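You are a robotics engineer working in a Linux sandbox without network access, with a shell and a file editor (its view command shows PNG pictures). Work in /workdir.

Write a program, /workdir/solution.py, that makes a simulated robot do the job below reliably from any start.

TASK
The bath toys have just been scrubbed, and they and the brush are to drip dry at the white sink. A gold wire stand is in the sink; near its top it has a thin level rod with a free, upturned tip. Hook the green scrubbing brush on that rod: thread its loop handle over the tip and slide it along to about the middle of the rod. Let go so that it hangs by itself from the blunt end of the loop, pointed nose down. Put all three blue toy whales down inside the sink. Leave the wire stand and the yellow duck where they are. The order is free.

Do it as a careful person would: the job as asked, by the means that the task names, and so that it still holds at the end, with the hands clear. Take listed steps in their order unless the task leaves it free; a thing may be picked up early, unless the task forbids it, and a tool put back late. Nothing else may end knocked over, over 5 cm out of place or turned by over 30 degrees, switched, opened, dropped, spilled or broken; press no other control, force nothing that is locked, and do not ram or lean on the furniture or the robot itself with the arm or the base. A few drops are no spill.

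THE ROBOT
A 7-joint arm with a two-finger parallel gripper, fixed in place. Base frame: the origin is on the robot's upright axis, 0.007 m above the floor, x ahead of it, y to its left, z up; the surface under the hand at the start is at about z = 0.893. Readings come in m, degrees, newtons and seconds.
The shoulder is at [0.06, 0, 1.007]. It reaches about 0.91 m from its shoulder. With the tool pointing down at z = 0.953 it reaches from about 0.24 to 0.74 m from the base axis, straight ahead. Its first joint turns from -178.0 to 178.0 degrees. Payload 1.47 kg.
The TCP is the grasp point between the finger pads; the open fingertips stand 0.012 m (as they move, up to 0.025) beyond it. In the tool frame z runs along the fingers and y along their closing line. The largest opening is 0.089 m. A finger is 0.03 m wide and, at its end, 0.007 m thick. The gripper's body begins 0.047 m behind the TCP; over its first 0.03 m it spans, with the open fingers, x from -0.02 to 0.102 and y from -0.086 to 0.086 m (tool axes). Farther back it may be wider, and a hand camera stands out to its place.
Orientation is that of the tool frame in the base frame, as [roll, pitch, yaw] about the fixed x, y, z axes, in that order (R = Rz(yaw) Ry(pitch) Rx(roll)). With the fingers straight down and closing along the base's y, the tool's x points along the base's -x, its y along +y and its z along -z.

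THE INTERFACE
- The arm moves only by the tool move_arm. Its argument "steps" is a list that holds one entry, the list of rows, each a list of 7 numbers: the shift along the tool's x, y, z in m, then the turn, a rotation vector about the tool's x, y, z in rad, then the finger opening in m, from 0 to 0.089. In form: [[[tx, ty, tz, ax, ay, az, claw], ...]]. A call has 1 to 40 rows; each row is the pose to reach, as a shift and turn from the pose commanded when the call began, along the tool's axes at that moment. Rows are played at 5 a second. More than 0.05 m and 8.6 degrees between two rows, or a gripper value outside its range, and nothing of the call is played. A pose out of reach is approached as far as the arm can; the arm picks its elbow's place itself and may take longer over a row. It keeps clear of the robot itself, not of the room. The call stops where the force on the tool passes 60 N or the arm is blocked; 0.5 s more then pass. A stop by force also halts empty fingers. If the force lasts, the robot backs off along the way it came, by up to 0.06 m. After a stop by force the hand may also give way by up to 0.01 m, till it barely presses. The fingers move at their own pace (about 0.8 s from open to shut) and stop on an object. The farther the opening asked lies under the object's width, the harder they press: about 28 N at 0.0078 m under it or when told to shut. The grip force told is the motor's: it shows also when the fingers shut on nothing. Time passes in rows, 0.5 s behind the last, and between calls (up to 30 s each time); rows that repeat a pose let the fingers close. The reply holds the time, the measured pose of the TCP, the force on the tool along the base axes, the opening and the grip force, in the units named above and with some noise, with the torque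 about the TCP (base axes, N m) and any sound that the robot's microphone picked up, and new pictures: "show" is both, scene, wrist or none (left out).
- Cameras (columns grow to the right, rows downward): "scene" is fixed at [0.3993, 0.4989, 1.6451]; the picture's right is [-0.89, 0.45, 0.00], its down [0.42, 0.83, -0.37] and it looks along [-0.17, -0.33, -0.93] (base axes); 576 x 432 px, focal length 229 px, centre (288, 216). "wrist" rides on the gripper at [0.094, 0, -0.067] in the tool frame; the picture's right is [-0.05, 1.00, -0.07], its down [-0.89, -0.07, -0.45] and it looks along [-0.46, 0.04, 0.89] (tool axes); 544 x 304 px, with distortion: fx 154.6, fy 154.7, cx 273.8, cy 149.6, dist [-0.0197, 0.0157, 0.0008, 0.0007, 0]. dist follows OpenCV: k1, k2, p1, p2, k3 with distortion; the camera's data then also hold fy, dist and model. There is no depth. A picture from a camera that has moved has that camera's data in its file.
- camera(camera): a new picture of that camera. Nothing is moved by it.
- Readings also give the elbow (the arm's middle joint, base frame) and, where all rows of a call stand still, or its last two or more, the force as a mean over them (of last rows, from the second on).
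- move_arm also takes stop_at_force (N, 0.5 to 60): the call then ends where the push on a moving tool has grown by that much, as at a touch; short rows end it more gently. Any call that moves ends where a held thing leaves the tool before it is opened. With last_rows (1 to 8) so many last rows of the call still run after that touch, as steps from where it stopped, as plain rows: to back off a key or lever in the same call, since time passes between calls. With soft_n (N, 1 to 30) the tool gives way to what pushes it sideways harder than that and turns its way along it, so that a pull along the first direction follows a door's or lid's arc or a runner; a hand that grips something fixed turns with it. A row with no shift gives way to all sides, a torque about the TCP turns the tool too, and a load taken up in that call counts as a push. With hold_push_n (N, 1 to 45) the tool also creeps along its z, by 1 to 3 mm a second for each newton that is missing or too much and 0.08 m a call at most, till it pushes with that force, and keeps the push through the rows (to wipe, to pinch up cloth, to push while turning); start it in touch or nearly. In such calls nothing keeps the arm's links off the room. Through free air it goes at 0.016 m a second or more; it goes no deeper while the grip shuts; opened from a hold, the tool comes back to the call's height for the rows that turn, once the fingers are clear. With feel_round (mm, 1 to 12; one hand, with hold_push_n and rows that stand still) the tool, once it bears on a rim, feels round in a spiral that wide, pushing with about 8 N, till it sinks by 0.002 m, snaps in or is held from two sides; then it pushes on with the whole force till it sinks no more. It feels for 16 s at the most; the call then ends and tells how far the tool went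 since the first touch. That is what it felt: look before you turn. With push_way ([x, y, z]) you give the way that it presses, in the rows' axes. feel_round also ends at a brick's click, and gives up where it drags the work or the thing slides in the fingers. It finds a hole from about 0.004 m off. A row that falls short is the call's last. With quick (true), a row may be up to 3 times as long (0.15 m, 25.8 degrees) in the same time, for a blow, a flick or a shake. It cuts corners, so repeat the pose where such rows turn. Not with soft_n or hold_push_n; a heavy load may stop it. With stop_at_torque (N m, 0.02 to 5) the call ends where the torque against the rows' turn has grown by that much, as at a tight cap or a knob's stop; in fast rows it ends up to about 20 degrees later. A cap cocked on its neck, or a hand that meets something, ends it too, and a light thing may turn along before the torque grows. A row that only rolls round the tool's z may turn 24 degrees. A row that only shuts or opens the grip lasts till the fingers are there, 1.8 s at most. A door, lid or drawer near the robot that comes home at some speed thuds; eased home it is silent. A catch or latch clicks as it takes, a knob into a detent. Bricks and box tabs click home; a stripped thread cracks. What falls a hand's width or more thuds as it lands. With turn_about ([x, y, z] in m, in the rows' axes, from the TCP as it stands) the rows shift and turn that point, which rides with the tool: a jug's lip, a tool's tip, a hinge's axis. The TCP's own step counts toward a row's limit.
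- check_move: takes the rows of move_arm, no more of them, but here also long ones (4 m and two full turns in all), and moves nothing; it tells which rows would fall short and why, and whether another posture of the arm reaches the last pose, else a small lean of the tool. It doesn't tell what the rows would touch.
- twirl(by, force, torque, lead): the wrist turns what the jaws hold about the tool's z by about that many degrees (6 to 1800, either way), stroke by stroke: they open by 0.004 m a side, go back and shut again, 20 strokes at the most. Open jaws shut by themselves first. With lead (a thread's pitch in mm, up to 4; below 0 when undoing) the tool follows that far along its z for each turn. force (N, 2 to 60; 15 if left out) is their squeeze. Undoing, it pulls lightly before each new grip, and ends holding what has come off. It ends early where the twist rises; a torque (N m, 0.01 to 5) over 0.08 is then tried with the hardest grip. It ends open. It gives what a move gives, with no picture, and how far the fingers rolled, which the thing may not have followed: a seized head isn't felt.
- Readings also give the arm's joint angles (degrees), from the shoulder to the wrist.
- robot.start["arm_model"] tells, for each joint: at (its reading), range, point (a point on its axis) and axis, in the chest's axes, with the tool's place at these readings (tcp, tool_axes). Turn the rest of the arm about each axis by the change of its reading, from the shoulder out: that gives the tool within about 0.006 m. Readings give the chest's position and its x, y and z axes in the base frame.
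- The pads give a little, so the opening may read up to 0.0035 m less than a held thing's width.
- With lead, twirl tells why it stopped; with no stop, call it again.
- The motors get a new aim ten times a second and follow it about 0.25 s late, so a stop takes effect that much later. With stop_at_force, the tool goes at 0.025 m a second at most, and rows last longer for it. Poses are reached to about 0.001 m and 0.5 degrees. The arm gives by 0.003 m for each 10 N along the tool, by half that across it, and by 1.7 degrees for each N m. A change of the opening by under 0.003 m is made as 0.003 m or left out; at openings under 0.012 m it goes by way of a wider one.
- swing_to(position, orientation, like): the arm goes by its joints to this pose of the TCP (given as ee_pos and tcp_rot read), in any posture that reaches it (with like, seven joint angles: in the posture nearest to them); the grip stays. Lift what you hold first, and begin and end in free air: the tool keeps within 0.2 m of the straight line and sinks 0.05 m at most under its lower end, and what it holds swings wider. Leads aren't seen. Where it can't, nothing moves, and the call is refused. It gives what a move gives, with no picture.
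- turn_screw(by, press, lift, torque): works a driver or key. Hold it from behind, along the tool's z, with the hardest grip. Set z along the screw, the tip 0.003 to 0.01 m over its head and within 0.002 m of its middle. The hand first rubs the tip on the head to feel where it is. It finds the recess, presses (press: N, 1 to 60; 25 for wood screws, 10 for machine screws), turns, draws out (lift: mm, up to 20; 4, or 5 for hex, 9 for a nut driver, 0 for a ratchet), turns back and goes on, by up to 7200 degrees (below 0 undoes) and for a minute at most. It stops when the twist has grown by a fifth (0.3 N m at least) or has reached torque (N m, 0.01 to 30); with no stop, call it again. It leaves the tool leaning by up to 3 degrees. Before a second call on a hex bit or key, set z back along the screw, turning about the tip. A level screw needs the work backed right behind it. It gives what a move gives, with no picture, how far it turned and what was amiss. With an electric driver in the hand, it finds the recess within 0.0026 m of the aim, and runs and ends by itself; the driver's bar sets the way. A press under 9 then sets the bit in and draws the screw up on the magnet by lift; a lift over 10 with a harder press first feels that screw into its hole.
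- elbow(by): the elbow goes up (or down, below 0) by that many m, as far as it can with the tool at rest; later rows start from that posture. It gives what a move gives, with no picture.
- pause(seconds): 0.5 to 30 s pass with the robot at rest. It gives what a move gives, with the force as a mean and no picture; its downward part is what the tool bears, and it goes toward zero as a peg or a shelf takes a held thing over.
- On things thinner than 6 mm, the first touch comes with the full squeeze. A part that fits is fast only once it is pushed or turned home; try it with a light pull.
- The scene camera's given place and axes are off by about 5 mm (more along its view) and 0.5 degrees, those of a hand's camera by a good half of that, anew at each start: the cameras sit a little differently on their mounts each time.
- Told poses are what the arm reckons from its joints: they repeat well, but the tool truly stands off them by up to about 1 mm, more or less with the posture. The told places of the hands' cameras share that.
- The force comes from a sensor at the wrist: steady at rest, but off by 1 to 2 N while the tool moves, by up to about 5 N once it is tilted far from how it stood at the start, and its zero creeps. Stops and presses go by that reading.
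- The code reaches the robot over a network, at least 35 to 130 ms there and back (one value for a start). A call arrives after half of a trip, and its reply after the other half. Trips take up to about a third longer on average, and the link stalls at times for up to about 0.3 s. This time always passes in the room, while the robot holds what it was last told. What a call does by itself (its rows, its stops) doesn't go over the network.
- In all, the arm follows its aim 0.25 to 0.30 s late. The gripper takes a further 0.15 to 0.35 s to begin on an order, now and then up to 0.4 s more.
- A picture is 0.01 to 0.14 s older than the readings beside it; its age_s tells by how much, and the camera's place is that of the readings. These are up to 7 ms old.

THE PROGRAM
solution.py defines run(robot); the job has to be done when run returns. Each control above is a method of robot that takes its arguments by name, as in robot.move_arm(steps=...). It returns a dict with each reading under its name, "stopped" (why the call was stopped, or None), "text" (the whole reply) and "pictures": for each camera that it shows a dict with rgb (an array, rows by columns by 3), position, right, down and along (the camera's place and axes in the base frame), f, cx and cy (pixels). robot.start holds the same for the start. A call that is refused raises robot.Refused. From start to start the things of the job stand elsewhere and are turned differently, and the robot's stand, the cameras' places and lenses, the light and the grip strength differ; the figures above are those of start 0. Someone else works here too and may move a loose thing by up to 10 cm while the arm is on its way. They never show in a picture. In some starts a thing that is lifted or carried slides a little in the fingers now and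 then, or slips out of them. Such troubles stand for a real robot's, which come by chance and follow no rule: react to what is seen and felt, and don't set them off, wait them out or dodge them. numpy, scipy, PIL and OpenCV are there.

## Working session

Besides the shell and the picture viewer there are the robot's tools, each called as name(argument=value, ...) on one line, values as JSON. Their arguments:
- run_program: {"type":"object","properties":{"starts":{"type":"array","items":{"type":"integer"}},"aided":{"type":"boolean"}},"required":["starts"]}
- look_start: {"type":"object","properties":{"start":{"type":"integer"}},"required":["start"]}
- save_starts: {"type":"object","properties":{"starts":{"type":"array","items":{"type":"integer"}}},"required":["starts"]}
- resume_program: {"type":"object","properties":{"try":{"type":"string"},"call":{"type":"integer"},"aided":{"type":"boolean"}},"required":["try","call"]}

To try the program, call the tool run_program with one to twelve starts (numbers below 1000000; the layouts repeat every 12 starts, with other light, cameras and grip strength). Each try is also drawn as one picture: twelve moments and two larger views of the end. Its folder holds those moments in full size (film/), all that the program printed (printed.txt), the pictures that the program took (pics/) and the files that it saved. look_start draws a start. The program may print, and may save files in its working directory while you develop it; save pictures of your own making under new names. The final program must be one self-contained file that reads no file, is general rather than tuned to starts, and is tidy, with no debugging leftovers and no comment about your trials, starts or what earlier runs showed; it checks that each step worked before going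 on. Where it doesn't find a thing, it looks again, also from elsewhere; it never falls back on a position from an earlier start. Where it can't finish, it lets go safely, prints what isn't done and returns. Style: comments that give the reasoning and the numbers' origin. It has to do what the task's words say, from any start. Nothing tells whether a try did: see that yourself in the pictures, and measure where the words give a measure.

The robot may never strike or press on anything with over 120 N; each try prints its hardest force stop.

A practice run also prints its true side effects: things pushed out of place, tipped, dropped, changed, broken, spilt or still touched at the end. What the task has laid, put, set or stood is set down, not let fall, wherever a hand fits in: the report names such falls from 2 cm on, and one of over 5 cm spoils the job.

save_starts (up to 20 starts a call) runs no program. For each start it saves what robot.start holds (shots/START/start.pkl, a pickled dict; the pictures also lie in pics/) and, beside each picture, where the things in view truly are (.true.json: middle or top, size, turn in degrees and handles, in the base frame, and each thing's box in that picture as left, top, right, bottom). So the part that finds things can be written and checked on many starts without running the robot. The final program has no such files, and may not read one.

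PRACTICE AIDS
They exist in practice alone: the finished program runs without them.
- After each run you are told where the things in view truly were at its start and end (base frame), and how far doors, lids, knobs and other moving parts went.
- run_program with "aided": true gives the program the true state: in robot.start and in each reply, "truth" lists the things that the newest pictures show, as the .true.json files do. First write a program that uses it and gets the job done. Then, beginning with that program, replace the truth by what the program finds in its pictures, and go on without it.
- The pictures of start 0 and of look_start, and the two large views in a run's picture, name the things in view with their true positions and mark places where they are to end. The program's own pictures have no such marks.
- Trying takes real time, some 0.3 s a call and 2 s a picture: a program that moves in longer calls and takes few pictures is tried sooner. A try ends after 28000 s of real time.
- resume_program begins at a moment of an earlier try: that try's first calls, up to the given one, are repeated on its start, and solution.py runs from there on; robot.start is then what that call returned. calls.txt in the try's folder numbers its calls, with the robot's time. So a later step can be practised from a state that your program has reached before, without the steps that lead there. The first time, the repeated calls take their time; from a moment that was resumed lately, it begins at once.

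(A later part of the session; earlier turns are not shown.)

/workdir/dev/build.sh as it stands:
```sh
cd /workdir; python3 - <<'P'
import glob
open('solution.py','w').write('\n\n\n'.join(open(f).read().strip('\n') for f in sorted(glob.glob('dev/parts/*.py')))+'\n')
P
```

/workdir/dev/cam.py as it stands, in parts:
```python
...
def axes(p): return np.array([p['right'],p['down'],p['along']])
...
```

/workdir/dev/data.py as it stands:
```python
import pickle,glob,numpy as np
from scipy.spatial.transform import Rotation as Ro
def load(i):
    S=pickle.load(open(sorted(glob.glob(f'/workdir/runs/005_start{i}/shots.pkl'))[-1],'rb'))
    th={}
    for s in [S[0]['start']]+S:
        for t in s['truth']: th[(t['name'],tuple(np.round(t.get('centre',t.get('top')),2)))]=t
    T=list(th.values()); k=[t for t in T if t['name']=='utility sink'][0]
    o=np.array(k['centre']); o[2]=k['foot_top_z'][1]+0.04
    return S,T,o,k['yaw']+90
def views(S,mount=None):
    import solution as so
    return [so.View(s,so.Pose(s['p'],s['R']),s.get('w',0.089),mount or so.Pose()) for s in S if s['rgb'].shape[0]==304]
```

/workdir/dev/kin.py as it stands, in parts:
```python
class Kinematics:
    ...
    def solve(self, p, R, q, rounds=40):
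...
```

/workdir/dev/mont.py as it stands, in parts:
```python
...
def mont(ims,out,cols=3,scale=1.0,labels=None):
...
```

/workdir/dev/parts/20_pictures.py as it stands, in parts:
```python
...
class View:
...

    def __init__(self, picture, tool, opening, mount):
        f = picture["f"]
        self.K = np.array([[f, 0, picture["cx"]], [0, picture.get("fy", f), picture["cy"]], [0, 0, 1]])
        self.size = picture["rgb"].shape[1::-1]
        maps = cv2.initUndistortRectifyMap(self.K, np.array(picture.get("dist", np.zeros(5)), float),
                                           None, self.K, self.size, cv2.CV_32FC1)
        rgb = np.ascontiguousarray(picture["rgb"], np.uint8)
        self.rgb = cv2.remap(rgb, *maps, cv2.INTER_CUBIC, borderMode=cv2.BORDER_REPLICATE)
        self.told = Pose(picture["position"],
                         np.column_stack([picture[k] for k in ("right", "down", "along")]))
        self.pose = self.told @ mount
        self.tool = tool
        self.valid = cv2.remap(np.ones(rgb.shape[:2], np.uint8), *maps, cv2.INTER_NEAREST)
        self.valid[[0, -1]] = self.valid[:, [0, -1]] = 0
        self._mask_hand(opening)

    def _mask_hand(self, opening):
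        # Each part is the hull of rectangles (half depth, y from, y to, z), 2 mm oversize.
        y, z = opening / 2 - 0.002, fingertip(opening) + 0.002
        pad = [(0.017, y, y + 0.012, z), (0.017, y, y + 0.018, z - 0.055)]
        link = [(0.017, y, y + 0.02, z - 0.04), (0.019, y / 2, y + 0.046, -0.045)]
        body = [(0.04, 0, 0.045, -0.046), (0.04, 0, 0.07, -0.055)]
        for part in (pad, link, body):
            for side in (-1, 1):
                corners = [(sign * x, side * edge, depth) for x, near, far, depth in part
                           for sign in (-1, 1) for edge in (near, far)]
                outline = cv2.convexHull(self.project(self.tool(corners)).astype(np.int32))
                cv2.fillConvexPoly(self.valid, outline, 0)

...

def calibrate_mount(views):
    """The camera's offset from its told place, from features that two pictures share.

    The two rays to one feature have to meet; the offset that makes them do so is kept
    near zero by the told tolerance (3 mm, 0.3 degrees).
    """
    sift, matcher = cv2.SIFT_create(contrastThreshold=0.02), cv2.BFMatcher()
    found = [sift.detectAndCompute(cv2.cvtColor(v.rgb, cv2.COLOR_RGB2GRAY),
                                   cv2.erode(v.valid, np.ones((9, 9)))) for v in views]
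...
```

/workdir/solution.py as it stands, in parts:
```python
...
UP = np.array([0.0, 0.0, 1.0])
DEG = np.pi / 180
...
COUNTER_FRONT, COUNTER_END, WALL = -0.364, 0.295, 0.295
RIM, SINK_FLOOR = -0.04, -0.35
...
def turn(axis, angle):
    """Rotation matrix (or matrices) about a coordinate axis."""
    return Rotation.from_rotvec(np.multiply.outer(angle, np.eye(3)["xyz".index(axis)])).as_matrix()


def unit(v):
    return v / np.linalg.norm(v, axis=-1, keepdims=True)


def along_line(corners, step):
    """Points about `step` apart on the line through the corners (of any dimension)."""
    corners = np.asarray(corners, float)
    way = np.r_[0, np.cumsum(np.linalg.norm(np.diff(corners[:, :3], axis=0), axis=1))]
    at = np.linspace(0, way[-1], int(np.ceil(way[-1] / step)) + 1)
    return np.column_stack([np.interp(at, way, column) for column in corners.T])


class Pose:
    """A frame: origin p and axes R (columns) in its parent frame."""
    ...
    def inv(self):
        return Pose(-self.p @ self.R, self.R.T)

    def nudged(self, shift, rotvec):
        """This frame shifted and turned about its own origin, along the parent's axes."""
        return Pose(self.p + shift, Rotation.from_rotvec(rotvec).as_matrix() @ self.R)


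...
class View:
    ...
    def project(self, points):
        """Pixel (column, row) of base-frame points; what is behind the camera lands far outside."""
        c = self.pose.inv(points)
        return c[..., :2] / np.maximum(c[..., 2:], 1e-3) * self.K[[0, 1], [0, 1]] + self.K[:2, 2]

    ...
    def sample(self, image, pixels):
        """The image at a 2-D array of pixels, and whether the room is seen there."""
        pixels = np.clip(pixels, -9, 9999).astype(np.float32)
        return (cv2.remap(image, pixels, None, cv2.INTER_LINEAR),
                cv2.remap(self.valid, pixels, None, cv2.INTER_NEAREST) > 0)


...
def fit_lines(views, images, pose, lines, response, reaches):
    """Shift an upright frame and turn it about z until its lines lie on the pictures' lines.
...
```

View /workdir/v/m.png

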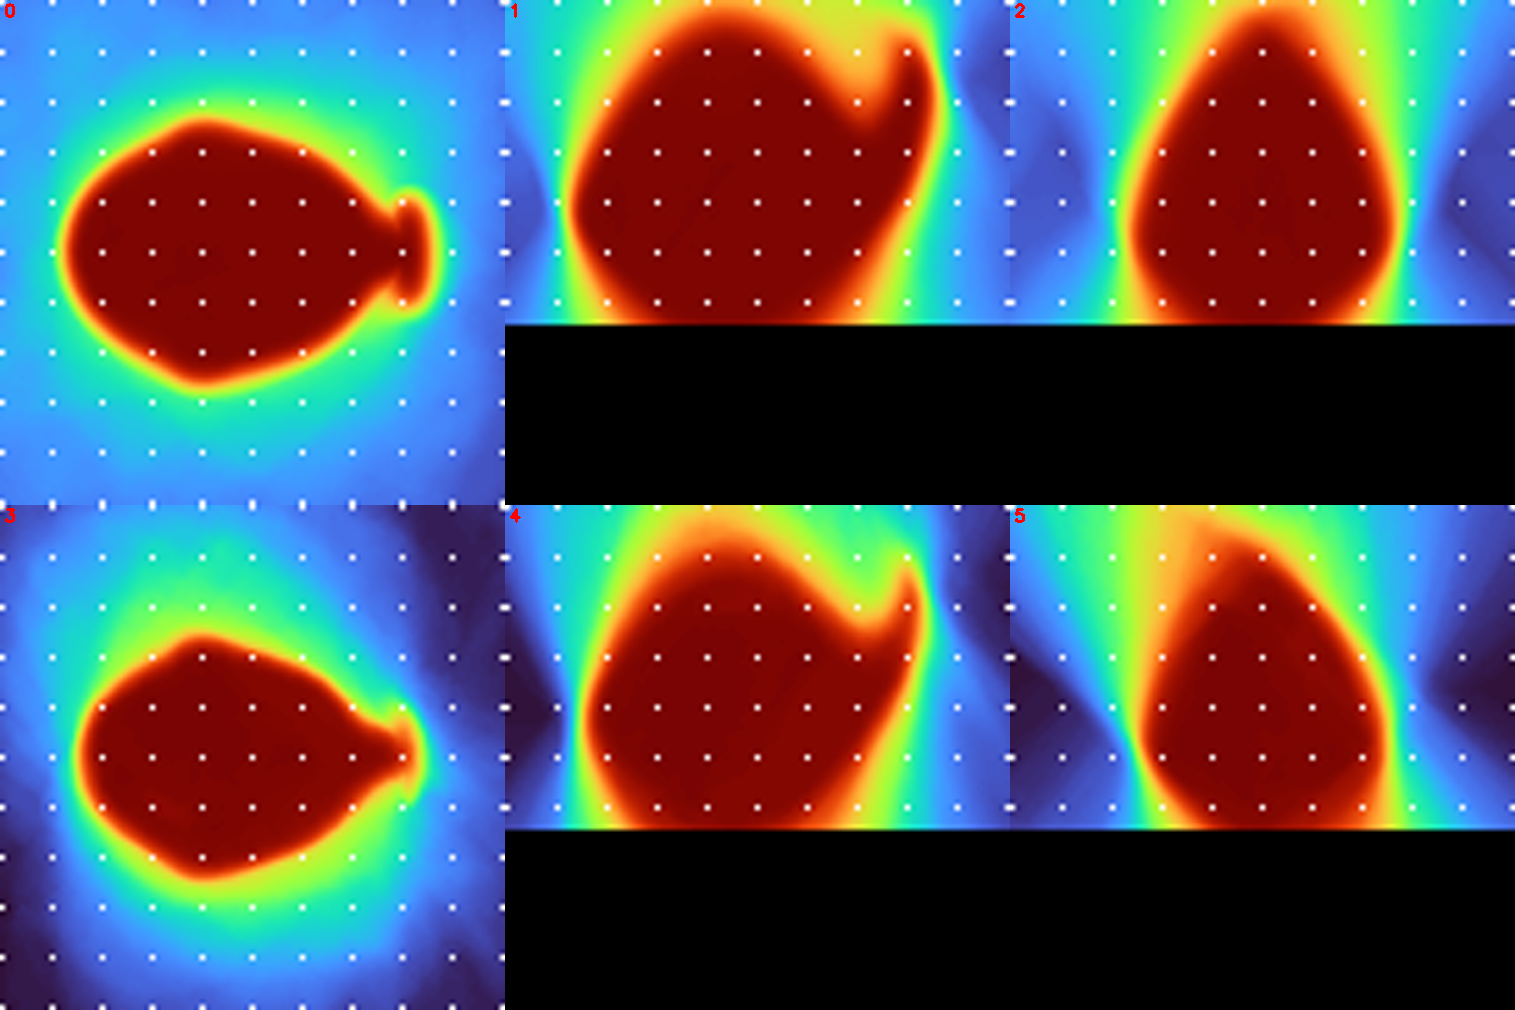

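```bash
cd /workdir
cat > dev/t_col.py <<'P'
import sys,time;sys.path[:0]=['dev','.']
from data import *;from mont import mont
from solution import *
M=pickle.load(open('/tmp/rooms.pkl','rb'))
np.set_printoptions(precision=2,suppress=True,linewidth=200)
ims=[]
for i in range(12):
    S,T,o,y=load(i);m,room=M[i];V=views(S,m)
    def stat(P):
        c=np.concatenate([(lambda f,s:f[s])(*v.sample(v.rgb,v.project(P))) for v in V]).astype(float);l=np.log(c+10)
        return np.median(c,0),np.percentile(l[:,2]-l[:,0],[5,50,95]),np.percentile(l[:,1]-np.maximum(l[:,0],l[:,2]),[5,50,95])
    g=lambda x0,x1,y0,y1,z:np.stack(np.meshgrid(np.linspace(x0,x1,20),np.linspace(y0,y1,20),[z]),-1)[:,:,0]
    b=[t for t in T if t['name']=='scrubbing brush'][0]
    print(i,'sink',*stat(room(g(-.2,.1,-.2,0,-.35))),'wood',*stat(room(g(-.35,-.1,.3,1,0))),'brush',*stat(Pose(b['centre'],turn('z',b['yaw']*DEG))(g(-.05,.05,-.01,.01,0))))
    v=V[11];l=np.log(v.rgb.astype(np.float32)+10)
    if i%2==1:
      ims+=[v.rgb[:,:,::-1]]+[cv2.applyColorMap(np.clip(128+a*256,0,255).astype(np.uint8),cv2.COLORMAP_TURBO) for a in (l[...,2]-l[...,0],l[...,1]-np.maximum(l[...,0],l[...,2]))]
mont(ims,'v/m.png',3,0.9)
P
python3 dev/t_col.py
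```

```text
0 sink [211. 197. 190.] [-0.45 -0.08 -0.06] [-0.22 -0.06 -0.04] wood [203. 174. 160.] [-0.36 -0.22 -0.11] [-0.25 -0.15  0.21] brush [107. 169.  95.] [-0.21 -0.11 -0.07] [0.21 0.43 0.57]
1 sink [250. 238. 222.] [-0.28 -0.11 -0.  ] [-0.11 -0.04  0.  ] wood [254. 232. 188.] [-0.53 -0.27  0.11] [-0.25 -0.08  0.  ] brush [114. 192. 109.] [-0.18 -0.05  0.  ] [0.07 0.46 0.63]
2 sink [212. 205. 198.] [-0.24 -0.06 -0.05] [-0.1  -0.03 -0.02] wood [216. 200. 167.] [-0.39 -0.24  0.01] [-0.13 -0.07  0.2 ] brush [ 62. 110.  58.] [-0.17 -0.02  0.02] [0.24 0.52 0.67]
3 sink [247. 221. 238.] [-0.22 -0.03  0.  ] [-0.2  -0.1  -0.01] wood [254. 215. 202.] [-0.45 -0.19  0.2 ] [-0.34 -0.15  0.17] brush [ 89. 143.  83.] [-0.18 -0.06  0.01] [0.15 0.42 0.54]
4 sink [221. 221. 221.] [-0.21  0.    0.01] [-0.07 -0.    0.  ] wood [226. 216. 183.] [-0.39 -0.18  0.13] [-0.12 -0.04  0.4 ] brush [ 87. 157.  97.] [0.03 0.09 0.14] [0.14 0.46 0.61]
5 sink [208. 214. 206.] [-0.17  0.    0.02] [-0.04  0.02  0.04] wood [238. 232. 198.] [-0.31 -0.16  0.09] [-0.11 -0.02  0.22] brush [ 98.  175.5  97. ] [-0.09 -0.02  0.01] [0.13 0.5  0.68]
6 sink [218. 232. 218.] [-0.17  0.    0.02] [-0.01  0.05  0.06] wood [213. 212. 153.] [-0.5 -0.3  0. ] [-0.07 -0.    0.17] brush [ 86. 162.  86.] [-0.1   0.    0.06] [0.29 0.55 0.68]
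7 sink [218. 213. 216.] [-0.14 -0.    0.01] [-0.08 -0.02 -0.02] wood [202. 187. 152.] [-0.51 -0.25  0.03] [-0.16 -0.07  0.28] brush [ 79. 134.  81.] [-0.06  0.02  0.05] [0.24 0.46 0.58]
8 sink [181. 187. 187.] [-0.14  0.03  0.05] [-0.04  0.    0.01] wood [194. 192. 159.] [-0.34 -0.18  0.04] [-0.08 -0.01  0.01] brush [ 75. 133.  81.] [-0.02  0.05  0.08] [0.18 0.47 0.65]
9 sink [185. 192. 195.] [-0.12  0.05  0.07] [-0.04 -0.02  0.01] wood [243.  225.  199.5] [-0.35 -0.17  0.15] [-0.18 -0.06  0.35] brush [ 62. 118.  65.] [-0.03  0.06  0.13] [0.31 0.53 0.66]
10 sink [185. 201. 198.] [-0.09  0.07  0.09] [0.   0.01 0.05] wood [226. 221. 204.] [-0.27 -0.1   0.08] [-0.14 -0.02  0.02] brush [ 70. 142.  86.] [0.07 0.17 0.22] [0.15 0.48 0.67]
11 sink [221. 224. 225.] [-0.1   0.02  0.04] [-0.04 -0.01  0.01] wood [251. 243. 180.] [-0.69 -0.29  0.33] [-0.22 -0.03  0.  ] brush [ 88. 156.  94.] [-0.09  0.07  0.12] [0.11 0.46 0.72]
```

View /workdir/v/m.png

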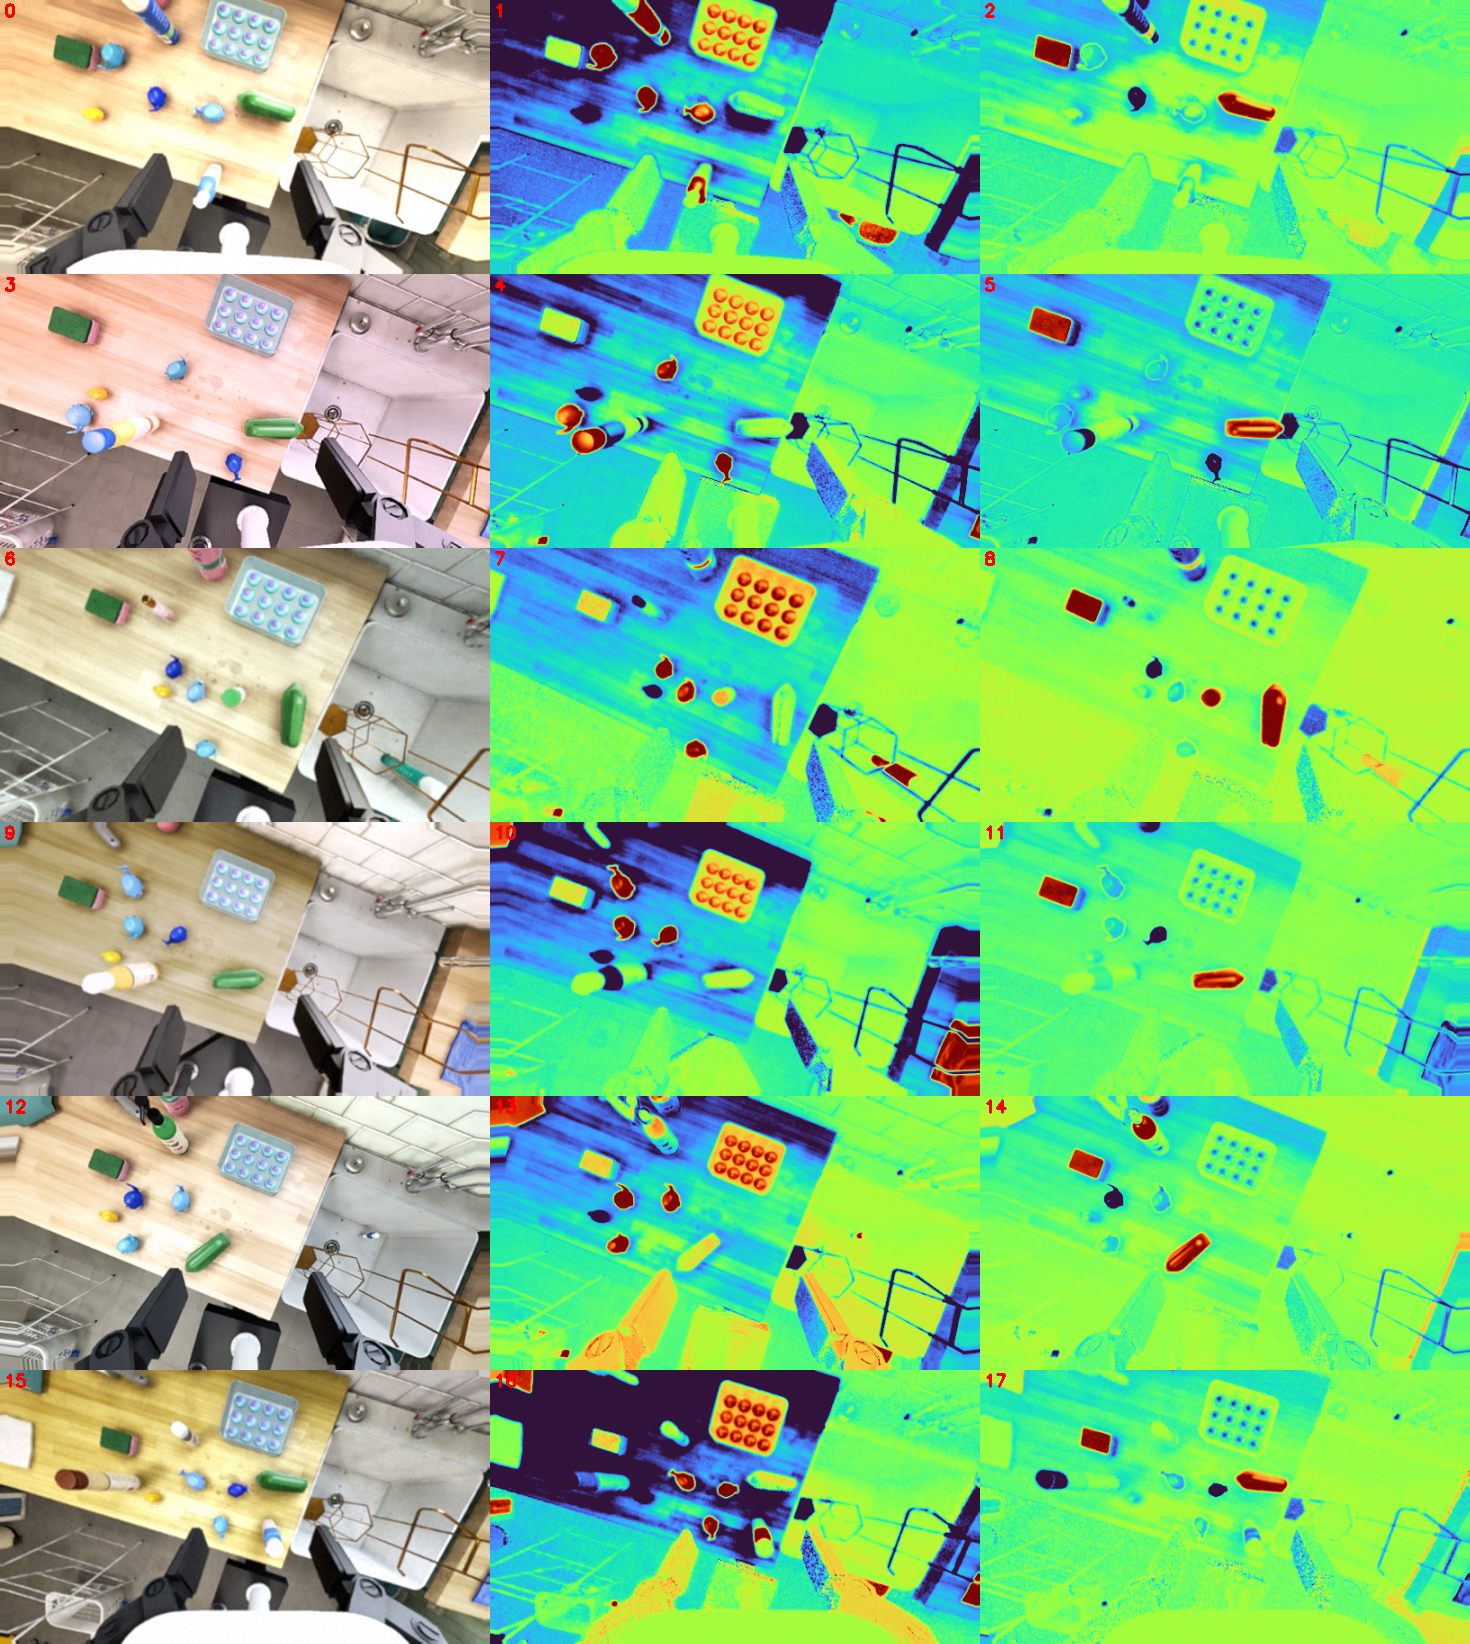

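```bash
cd /workdir
cat > dev/parts/12_shapes.py <<'P'
# ---------------------------------------------------------------- the things
# Solids are unions of balls: rows of (x, y, z, radius).

def chain(step, *corners):
    return along_line(corners, step)


def mirrored(balls):
    return np.vstack([balls, balls * [1, -1, 1, 1]])


def placed(pose, balls, scale=1.0):
    return np.column_stack([pose(balls[:, :3] * scale), balls[:, 3] * scale])


# Whale frame: the origin is the middle of the egg-shaped body, x points to the tail.
WHALE_REST = 0.020  # height of that origin over what the whale stands on
WHALE = np.vstack([
    chain(0.0035, (-0.014, 0, 0, 0.0165), (-0.007, 0, 0, 0.021), (0, 0, 0, 0.0222),
          (0.007, 0, 0, 0.021), (0.014, 0, 0, 0.0165)),
    chain(0.004, (0.025, 0, 0.004, 0.009), (0.035, 0, 0.014, 0.006), (0.038, 0, 0.022, 0.005)),
    chain(0.004, (0.039, -0.009, 0.025, 0.0045), (0.039, 0.009, 0.025, 0.0045)),
    mirrored(np.array([[-0.003, 0.02, -0.006, 0.0055]])),
])

# Brush frame: the origin is under its middle, at the bristles' ends; x points to the nose.
# Only the green parts are modelled. The loop's hole spans x -0.056..0.044, z 0.037..0.068.
BRUSH_OUTLINE = [(-0.0755, 0.012), (-0.069, 0.018), (0.041, 0.0255), (0.053, 0.022), (0.066, 0.012),
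                 (0.076, 0)]
BRUSH = np.vstack(
    [chain(0.007, *[(x, y * part, 0.0315, 0.0055) for x, y in BRUSH_OUTLINE])
     for part in np.linspace(-1, 1, 7)]
    + [mirrored(chain(0.006, *[(x, 0.0045, z, 0.008) for x, z in [
        (-0.064, 0.04), (-0.064, 0.064), (-0.054, 0.075), (0.034, 0.076), (0.048, 0.066), (0.055, 0.04)]]))])
BAR = np.array([0.003, 0, 0.076])  # the middle of the loop's bar

# Stand frame: the origin is the middle of the rod, x runs from its tip to its root.
ROD_HEIGHT, ROD_TIP = 0.182, np.array([-0.069, 0, 0.014])
HEXAGON = [(0.078 * np.sin(a), 0.078 * np.cos(a) - 0.02, -0.202) for a in np.arange(7) * 60 * DEG]
STAND_WIRES = [
    [(-0.060, 0, 0), (0.071, 0, 0)],
    [(0.073, 0, 0), (0.073, 0, 0.029)],
    [(0.073, 0, 0.029), (0.034, -0.088, 0.029)],
    [(0.034, -0.088, 0.029), (-0.034, -0.088, 0.029)],
    *[[(x, -0.088, -0.202), (x, -0.088, 0.073)] for x in (-0.034, 0.034)],
    *[[(x, -0.088, 0.073), (0, -0.088, 0.112)] for x in (-0.034, 0.034)],
    *zip(HEXAGON, HEXAGON[1:]),
]
P
cat > dev/parts/40_things.py <<'P'
# ---------------------------------------------------------------- finding whales and brush

class Kind:
    """A kind of thing: its balls, its colour, and how it rests on a surface."""

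    def __init__(self, name, balls, colour, rest, waist, size_spread):
        self.name, self.balls, self.colour = name, balls, colour
        self.rest, self.waist, self.size_spread = rest, waist, size_spread
        self.reach = np.max(np.linalg.norm(balls[:, :3], axis=1) + balls[:, 3])


class Thing:
    """A thing as it was seen: pose, size factor, and how well its outline matched (0 to 1)."""

    def __init__(self, kind, pose, scale=1.0, match=0.0):
        self.kind, self.pose, self.scale, self.match = kind, pose, scale, match

    @property
    def balls(self):
        return placed(self.pose, self.kind.balls, self.scale)


WHALES = Kind("whale", WHALE, "blue", rest=WHALE_REST, waist=0.022, size_spread=0.05)
BRUSHES = Kind("brush", BRUSH, "green", rest=0.0, waist=0.04, size_spread=0.005)
LYING = np.array([0.05, 0.05, 0.002, 0.01, 0.01, 2.0])  # leeway of shift and turn on a level top


def nearest_balls(origins, rays, balls):
    """For each ray: by how much it misses the solid (below 0: a hit), and the ball it is nearest."""
    middle = balls[:, :3].mean(axis=0)
    centres, origins = (balls[:, :3] - middle).astype(np.float32), origins - middle
    feet = (origins - np.sum(origins * rays, axis=1, keepdims=True) * rays).astype(np.float32)
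    square = (np.sum(centres ** 2, axis=1) + np.sum(feet ** 2, axis=1)[:, None]
              - 2 * feet @ centres.T - (rays.astype(np.float32) @ centres.T) ** 2)
    gaps = np.sqrt(np.abs(square)) - balls[:, 3].astype(np.float32)
    return gaps.min(axis=1), gaps.argmin(axis=1)


def fit_outline(views, thing, leeway):
    """Move and size the thing until the rays along its colour's edge graze it.

    `leeway` says how far it is expected to shift along and turn about its own axes.
    """
    rays = [v.outline(thing.kind.colour) for v in views]
    origins = np.concatenate([np.tile(v.pose.p, (len(r), 1)) for v, r in zip(views, rays)])
    rays = np.concatenate(rays)
    near = np.linalg.norm(np.cross(thing.pose.p - origins, rays), axis=1) < thing.kind.reach + 0.02
    pick = np.flatnonzero(near)[::near.sum() // 600 + 1]
    origins, rays = origins[pick], rays[pick]
    prior, x = np.diag(1 / np.r_[leeway, thing.kind.size_spread] ** 2), np.zeros(7)
    fitted = Thing(thing.kind, thing.pose, thing.scale)
    for blur in np.geomspace(0.012, 0.001, 12):  # edges farther off than this count little
        balls = fitted.balls
        gap, index = nearest_balls(origins, rays, balls)
        centre, radius = balls[index, :3], balls[index, 3]
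        depth = np.sum((centre - origins) * rays, axis=1)
        out, lever = unit(origins + depth[:, None] * rays - centre), centre - fitted.pose.p
        slope = np.column_stack([out @ thing.pose.R, np.cross(lever, out) @ thing.pose.R,
                                 np.sum(out * lever, axis=1) + radius])
        noise = 0.001 + np.abs(depth) / views[0].K[0, 0]  # the model's error and one pixel
        weight = 0.1 / noise ** 2 / (1 + (gap / (blur + noise)) ** 2) ** 2  # ten neighbours err alike
        x += np.linalg.solve(slope.T * weight @ slope + prior, slope.T @ (weight * gap) - prior @ x)
        fitted = Thing(thing.kind, thing.pose @ Pose().nudged(x[:3], x[3:6]), thing.scale * np.exp(x[6]))
    fitted.match = overlap(views, fitted)
    return fitted


def overlap(views, thing):
    """Intersection over union of the thing's outline and the colour around it."""
    balls, shares, weights = thing.balls, [], []
    box = np.stack(np.meshgrid(*[(-1, 1)] * 3), axis=-1).reshape(-1, 1, 3)
    around = (balls[::3, :3] + box * (0.6 * balls[::3, 3:] + 0.008)).reshape(-1, 3)
    for view in views:
        pixels = view.project(around)
        low, high = np.maximum(pixels.min(axis=0), 0), np.minimum(pixels.max(axis=0), view.size)
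        if np.any(high - low < 8) or view.pose.inv(thing.pose.p)[2] < 0.02:
            continue
        grid = np.stack(np.meshgrid(*np.linspace(low, high, 28).T), axis=-1)
        colour, seen = view.sample(view.mask(thing.kind.colour), grid)
        gap, _ = nearest_balls(view.pose.p[None], view.rays(grid[seen]), balls)
        inside, colour = gap < 0.0005, (colour[seen] > 127) & (gap < 0.012)
        if inside.sum() > 40:
            shares.append(np.sum(inside & colour) / np.sum(inside | colour))
            weights.append(np.sqrt(inside.sum() * np.prod(high - low)))
    return np.average(shares, weights=weights) if shares else 0.0


def find_things(views, kind, grid, most):
    """Things of this kind that stand on the level surface of `grid`, the best match first."""
    samples = [v.sample(v.mask(kind.colour), v.project(grid + kind.waist * UP)) for v in views]
    votes = sum(mask / 255 * seen for mask, seen in samples) / (sum(seen for _, seen in samples) + 0.2)
    cell = np.linalg.norm(grid[0, 1] - grid[0, 0])
    # A patch of the thing's size stands out from its surroundings; a wide one does not.
    patch = ndimage.gaussian_filter(votes, 0.3 * kind.reach / cell)
    patch -= 0.8 * ndimage.gaussian_filter(votes, kind.reach / cell)
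    peaks = (patch == ndimage.maximum_filter(patch, int(kind.reach / cell))) & (patch > 0.12)
    found = []
    for place in grid[peaks][np.argsort(-patch[peaks])][:most + 4]:
        guesses = [Thing(kind, Pose(place + kind.rest * UP, R)) for R in turn("z", np.arange(6) * 60 * DEG)]
        best = max((fit_outline(views, guess, LYING) for guess in guesses), key=lambda t: t.match)
        both = [Thing(kind, best.pose @ Pose(R=R)) for R in turn("z", [0, np.pi])]
        found.append(max((fit_outline(views, guess, LYING) for guess in both), key=lambda t: t.match))
    distinct = []
    for thing in sorted(found, key=lambda t: -t.match):
        if all(np.linalg.norm(thing.pose.p - other.pose.p) > 0.03 for other in distinct):
            distinct.append(thing)
    return distinct
P
python3 - <<'P'
s=open('/workdir/dev/parts/20_pictures.py').read()
s=s.replace("def __init__(self, picture, tool, opening, mount):","def __init__(self, picture, tool, opening, mount, white):")
s=s.replace("""        self.pose = self.told @ mount
        self.tool = tool
""","""        self.tool = tool
        self.calibrate(mount, white)
""")
s=s.replace('''    def _mask_hand(''','''    def calibrate(self, mount, white):
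        """Take on the camera's offset from its told place and the colour that white has in it."""
        self.pose, self.white = self.told @ mount, white
        self._masks, self._outlines = {}, {}

    def _mask_hand(''')
s=s.replace('''def calibrate_mount''','''@@@def calibrate_mount''').replace('''

@@@''','''
    def mask(self, colour):
        """Where the picture is "blue" or "green", by ratios of the channels, which shade leaves alone."""
        if colour not in self._masks:
            rgb = cv2.GaussianBlur(self.rgb.astype(np.float32), (0, 0), 0.6)
            cast = np.clip((255 - rgb.min(axis=2, keepdims=True)) / 30, 0, 1)  # glare has no cast
            red, green, blue = np.log(rgb / self.white ** cast + 10).transpose(2, 0, 1)
            # The palest whale has 0.26, the brush 0.45; wood and sink have 0 or less.
            excess = blue - red if colour == "blue" else green - np.maximum(red, blue)
            self._masks[colour] = np.uint8(255) * (excess > 0.11) * (blue - green > -0.15 if colour == "blue" else True)
        return self._masks[colour]

    def outline(self, colour):
        """Rays along the edges of that colour, but for where the hand or the frame cuts it."""
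        if colour not in self._outlines:
            inside, seen = self.mask(colour) > 0, self.valid > 0
            down = np.argwhere((inside[1:] != inside[:-1]) & seen[1:] & seen[:-1]) + [0.5, 0]
            right = np.argwhere((inside[:, 1:] != inside[:, :-1]) & seen[:, 1:] & seen[:, :-1]) + [0, 0.5]
            self._outlines[colour] = self.rays(np.vstack([down, right])[:, ::-1])
        return self._outlines[colour]


''')
open('/workdir/dev/parts/20_pictures.py','w').write(s)
s=open('/workdir/dev/parts/30_room.py').read()
s+='''

def level_grid(xs, ys, z, cell):
    """Points of a level rectangle, as a 2-D array of points."""
    return np.stack(np.meshgrid(np.arange(*xs, cell), np.arange(*ys, cell), [z], indexing="ij"), axis=-1)[:, :, 0]


def find_white(views, room):
    """The camera's colour cast, read off the white sink."""
    floor = room(level_grid((-0.2, 0.1), (-0.2, 0.2), SINK_FLOOR, 0.02))
    samples = [v.sample(v.rgb, v.project(floor)) for v in views if abs(room.inv(v.pose.p)[1]) < 0.4]
    colours = np.concatenate([rgb[seen] for rgb, seen in samples] + [[[128] * 3]]) + 1.0
    colours = colours[colours.max(axis=1) < 250]
    return np.median(colours / colours.mean(axis=1, keepdims=True), axis=0).astype(np.float32)
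'''
open('/workdir/dev/parts/30_room.py','w').write(s)
s=open('/workdir/dev/data.py').read()
s=s.replace("mount or so.Pose())","mount or so.Pose(),np.ones(3,np.float32))")
s+='''def ready(i):
    import solution as so
    S,T,o,y=load(i);m,room=pickle.load(open('/tmp/rooms.pkl','rb'))[i];V=views(S,m);w=so.find_white(V,room)
    for v in V:v.calibrate(m,w)
    return S,T,V,room
def yawof(R): return np.degrees(np.arctan2(R[1,0],R[0,0]))
def wrap(a): return (a+180)%360-180
np.set_printoptions(precision=3,suppress=True,linewidth=200)
'''
open('/workdir/dev/data.py','w').write(s)
P
sh dev/build.sh
cat > dev/t_things.py <<'P'
import sys,time;sys.path[:0]=['dev','.']
from data import *;from mont import mont
from solution import *
for i in range(12):
    S,T,V,room=ready(i);V=[v for v in V if room.inv(v.pose.p)[1]>0.2]
    g=room(level_grid((COUNTER_FRONT-0.02,WALL),(COUNTER_END-0.02,1.3),0,0.004))
    for kind,name,n,off,dy in((WHALES,'toy whale',3,[-0.007,0,0.02],90),(BRUSHES,'scrubbing brush',1,[0,0,0],0)):
        t=time.time();F=find_things(V,kind,g,n);t=time.time()-t
        P=[Pose([*w['centre'][:2],w['foot_top_z'][0]],turn('z',(w['yaw']+dy)*DEG))@Pose(off) for w in T if w['name']==name]
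        out=[]
        for f in F:
            e=min((p.inv@f.pose for p in P),key=lambda e:np.linalg.norm(e.p))
            out.append('%.2f'%f.match+(' %s %d s%.2f'%((e.p*1000).round().astype(int),yawof(e.R),f.scale) if np.linalg.norm(e.p)<0.04 else ' X s%.2f'%f.scale))
        print(i,name[:3],'%.1fs'%t,' | '.join(out))
P
python3 dev/t_things.py
```

```text
0 toy 0.5s 0.87 [ 2  0 -2] 0 s1.01 | 0.87 [ 0  0 -3] 0 s1.06 | 0.86 [ 2  1 -3] 0 s1.02 | 0.61 X s1.03 | 0.59 X s1.07 | 0.57 X s1.05 | 0.57 X s1.03
0 scr 0.3s 0.95 [-1  0 -3] 0 s1.00 | 0.50 X s1.00
1 toy 0.5s 0.89 [-1 -1 -3] 0 s1.04 | 0.89 [-1  1 -4] 0 s1.01 | 0.86 [ 1 -1 -5] 0 s1.08 | 0.65 X s1.02 | 0.56 X s1.03 | 0.56 X s1.04 | 0.55 X s1.02
1 scr 0.3s 0.80 [ 1  1 -4] -1 s1.00 | 0.49 X s1.00
2 toy 0.5s 0.91 [-1  1 -2] -2 s1.01 | 0.90 [ 0  0 -1] 2 s1.03 | 0.88 [ 1 -1 -2] 0 s1.07 | 0.60 X s1.06 | 0.49 X s1.02 | 0.47 X s1.06 | 0.47 X s1.05
2 scr 0.3s 0.92 [ 0  0 -2] 0 s1.00 | 0.47 X s1.00
3 toy 0.5s 0.91 [1 0 1] -1 s0.98 | 0.88 [ 1 -1  1] 0 s0.99 | 0.85 [1 2 2] 3 s1.03 | 0.62 X s1.03 | 0.57 X s1.03 | 0.52 X s1.03 | 0.51 X s1.04
3 scr 0.3s 0.94 [1 0 1] -1 s1.00 | 0.52 X s1.00
4 toy 0.5s 0.89 [ 1  0 -3] 2 s1.05 | 0.88 [-2 -1 -2] 0 s0.99 | 0.87 [ 1  0 -3] 0 s1.02 | 0.65 X s1.05 | 0.54 X s1.03 | 0.54 X s1.06 | 0.50 X s1.05
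4 scr 0.3s 0.89 [-2  1 -2] 1 s1.00 | 0.49 X s1.00
5 toy 0.5s 0.85 [ 2  0 -2] -2 s0.99 | 0.83 [ 1  0 -1] 2 s0.98 | 0.80 [ 3  0 -2] -2 s0.94 | 0.64 X s1.05 | 0.59 X s1.06 | 0.57 X s1.05 | 0.56 X s1.08
5 scr 0.4s 0.87 [-1  0  0] 0 s1.00 | 0.53 X s1.00 | 0.18 X s1.00
6 toy 0.5s 0.90 [-1  2 -4] -2 s1.03 | 0.88 [ 1  2 -4] 0 s1.01 | 0.87 [ 1  2 -4] -1 s1.06 | 0.65 X s1.02 | 0.56 X s1.06 | 0.56 X s1.02 | 0.54 X s1.04
6 scr 0.3s 0.94 [ 0  1 -4] 0 s1.00 | 0.57 X s1.00
7 toy 0.5s 0.88 [2 1 4] 1 s1.00 | 0.86 [-3  2  5] -2 s1.06 | 0.85 [ 2 -1  4] 2 s1.03 | 0.60 X s1.02 | 0.55 X s1.04 | 0.54 X s1.05 | 0.52 X s1.04
7 scr 0.3s 0.91 [-2 -2  4] 0 s1.00 | 0.51 X s1.00
8 toy 0.5s 0.87 [-1  0  2] 0 s1.03 | 0.86 [ 2 -1  1] 0 s0.98 | 0.86 [-1  0  2] 1 s1.00 | 0.65 X s1.01 | 0.57 X s1.02 | 0.57 X s1.03 | 0.56 X s1.03
8 scr 0.3s 0.94 [-1  0  1] 0 s1.00 | 0.55 X s1.00
9 toy 0.5s 0.88 [ 0 -2  1] -2 s1.03 | 0.87 [-2  0  1] -2 s1.05 | 0.86 [ 0 -1  1] 0 s1.01 | 0.63 X s1.04 | 0.57 X s1.06 | 0.56 X s1.04 | 0.55 X s1.02
9 scr 0.4s 0.94 [0 1 1] 0 s1.00 | 0.53 X s1.00 | 0.26 X s1.00
10 toy 0.5s 0.84 [ 3  1 -3] 0 s0.96 | 0.83 [ 3 -1 -2] 1 s0.99 | 0.77 [ 3 -2 -3] 0 s0.97 | 0.64 X s1.04 | 0.61 X s1.06 | 0.56 X s1.06 | 0.56 X s1.06
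10 scr 0.3s 0.88 [ 0 -2 -3] 0 s1.00 | 0.48 X s1.00
11 toy 0.5s 0.88 [ 2  0 -2] 1 s1.02 | 0.85 [ 0  1 -1] 0 s1.03 | 0.83 [ 1  0 -1] -1 s0.99 | 0.64 X s1.02 | 0.56 X s1.03 | 0.55 X s1.03 | 0.52 X s1.04
11 scr 0.3s 0.91 [ 0  1 -1] 0 s1.00 | 0.47 X s1.00
```

```bash
cd /workdir
cat > dev/parts/42_stand.py <<'P'
# ---------------------------------------------------------------- finding the wire stand

def wire_image(view):
    """How much each pixel looks like thin gold wire: less blue than what is on both sides of it."""
    red, _, blue = np.log(cv2.GaussianBlur(view.rgb.astype(np.float32), (0, 0), 0.6) + 20).transpose(2, 0, 1)
    gold = cv2.morphologyEx(red - 1.3 * blue, cv2.MORPH_TOPHAT, cv2.getStructuringElement(cv2.MORPH_ELLIPSE, (11, 11)))
    return np.maximum(gold - 0.05, 0)


def wire_response(profile):
    return ndimage.gaussian_filter1d(profile, 2.0, axis=1) - 0.03


def find_stand(views, room):
    """The stand's frame: every place in the sink and every turn is tried against the wires seen."""
    cell, margin = 0.005, 24
    images = [np.minimum(cv2.dilate(wire_image(v), np.ones((3, 3))), 0.25) for v in views]
    dots = np.concatenate([along_line(wire, 0.015) for wire in STAND_WIRES]) + ROD_HEIGHT * UP
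    grid = level_grid((-0.25 - margin * cell, 0.12 + margin * cell),
                      (-0.23 - margin * cell, 0.23 + margin * cell), 0, cell)
    layers = {}
    for z in np.unique(dots[:, 2]):
        points = room(grid + z * UP)
        samples = [v.sample(image, v.project(points)) for v, image in zip(views, images)]
        layers[z] = sum(wire * seen for wire, seen in samples) / (sum(seen for _, seen in samples) + 1)
    rows, columns = np.subtract(grid.shape[:2], 2 * margin)
    best = (-1, None)
    for R in turn("z", np.arange(0, 360, 4) * DEG):
        cells = np.round(dots @ R.T / cell).astype(int) + margin
        score = sum(layers[z][i:i + rows, j:j + columns] for z, (i, j, _) in zip(dots[:, 2], cells))
        i, j = np.unravel_index(np.argmax(score), score.shape)
        if score[i, j] > best[0]:
            best = score[i, j], room @ Pose(grid[i + margin, j + margin] + ROD_HEIGHT * UP, R)
    return best[1]


def refine_stand(views, stand):
    return fit_lines(views, [wire_image(v) for v in views], stand, STAND_WIRES, wire_response, (8, 5, 3, 3))
P
sh dev/build.sh
cat > dev/t_stand.py <<'P'
import sys,time;sys.path[:0]=['dev','.']
from data import *;from mont import mont
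from solution import *
ims=[]
for i in range(12):
    S,T,V,room=ready(i);V=[v for v in V if abs(room.inv(v.pose.p)[1])<0.5]
    w=[t for t in T if t['name']=='roll stand arm'][0];P=Pose(np.array(w['top'])-0.003*UP,turn('z',(w['yaw']+90)*DEG))
    t=time.time();a=find_stand(V,room);b,s=refine_stand(V,a);t=time.time()-t
    print(i,len(V),'%.1fs'%t,*[x for e in(P.inv@a,P.inv@b) for x in((e.p*1000).round(1),round(yawof(e.R),1))],'%.2f'%s,(room.inv@b).p)
    if i<2:
      for v in V[-6:]:
        im=cv2.resize(v.rgb[:,:,::-1],None,fx=2,fy=2)
        for l in STAND_WIRES:
            for p in v.project(b(along_line(l,0.012))):cv2.circle(im,tuple(np.clip(p*2+.5,-9,9999).round().astype(int).tolist()),1,(255,0,0),-1)
        ims.append(im)
mont(ims[:6],'v/m.png',2,0.85)
P
python3 dev/t_stand.py
```

```text
0 11 0.3s [ 3.1 -2.8 -2.6] -1.1 [ 1.1 -0.8  1.1] -0.2 0.77 [-0.117  0.142  0.186]
1 11 0.3s [ 3.5 -0.  -2.5] 0.0 [ 1.7 -0.6  1.3] -0.3 0.79 [-0.142  0.149  0.186]
2 11 0.3s [ 1.8 -0.2 -0.6] -0.7 [1.3 0.5 3.7] -0.8 0.82 [-0.131  0.126  0.186]
3 12 0.3s [ 1.6 -1.7  1.7] -0.0 [-0.6  0.2  6.1] -0.2 0.77 [-0.148  0.136  0.186]
4 10 0.3s [-1.  -1.3 -1.5] 0.7 [0.3 0.2 2.5] 0.2 0.79 [-0.124  0.132  0.186]
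5 11 0.3s [-0.3  0.3  0.5] -0.7 [ 0.6 -0.6  4.2] 0.3 0.79 [-0.129  0.134  0.186]
6 11 0.3s [ 2.  -1.  -2.9] -1.5 [ 2.  -0.2  1.1] -0.4 0.78 [-0.145  0.136  0.186]
7 12 0.3s [-3.9  0.8  3.7] 1.2 [-0.4  1.8  7.3] -0.2 0.78 [-0.137  0.146  0.186]
8 12 0.3s [-1.8 -1.8  2.8] 0.6 [ 0.3 -0.6  6.9] -0.6 0.82 [-0.143  0.151  0.186]
9 11 0.3s [ 3.3 -0.1  2.3] -3.0 [-0.2  0.3  6.3] 0.1 0.83 [-0.144  0.15   0.186]
10 10 0.3s [ 5.4  2.2 -2.5] -1.2 [1.8 0.9 2.5] 0.0 0.78 [-0.124  0.134  0.187]
11 11 0.3s [1.8 0.7 0.8] -2.8 [0.  0.5 5. ] -0.1 0.82 [-0.122  0.135  0.186]
```

```bash
cd /workdir; cat > dev/t_stand2.py <<'P'
import sys,time;sys.path[:0]=['dev','.']
from data import *;from mont import mont
from solution import *
D=[]
for i in range(12):
    S,T,V,room=ready(i);V=[v for v in V if abs(room.inv(v.pose.p)[1])<0.5]
    b,s=refine_stand(V,find_stand(V,room));D+=[(v,np.minimum(wire_image(v),0.4),b) for v in V]
def plane(o,a,b,n,m,c=0.0005):
    g=np.array(o)+np.arange(n)[None,:,None]*c*np.array(a)+np.arange(m)[:,None,None]*c*np.array(b);F=N=0
    for v,im,P in D:
        f,s=v.sample(im,v.project(P(g)));F=F+f*s;N=N+s
    F=F/(N+1);im=cv2.applyColorMap((F/F.max()*255).astype(np.uint8),cv2.COLORMAP_TURBO);im[::20,::20]=255;return im
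mont([plane((-.1,0,.06),(1,0,0),(0,0,-1),400,200),plane((-.1,.04,0),(1,0,0),(0,-1,0),400,300),plane((-.1,.04,.029),(1,0,0),(0,-1,0),400,300),plane((-.1,-.088,.13),(1,0,0),(0,0,-1),400,300),plane((-.1,.07,-.202),(1,0,0),(0,-1,0),400,360),plane((0,.07,.13),(0,-1,0),(0,0,-1),200,360,.001)],'v/m.png',3,1.5)
P
python3 dev/t_stand2.py
```

```text
(no output)
```

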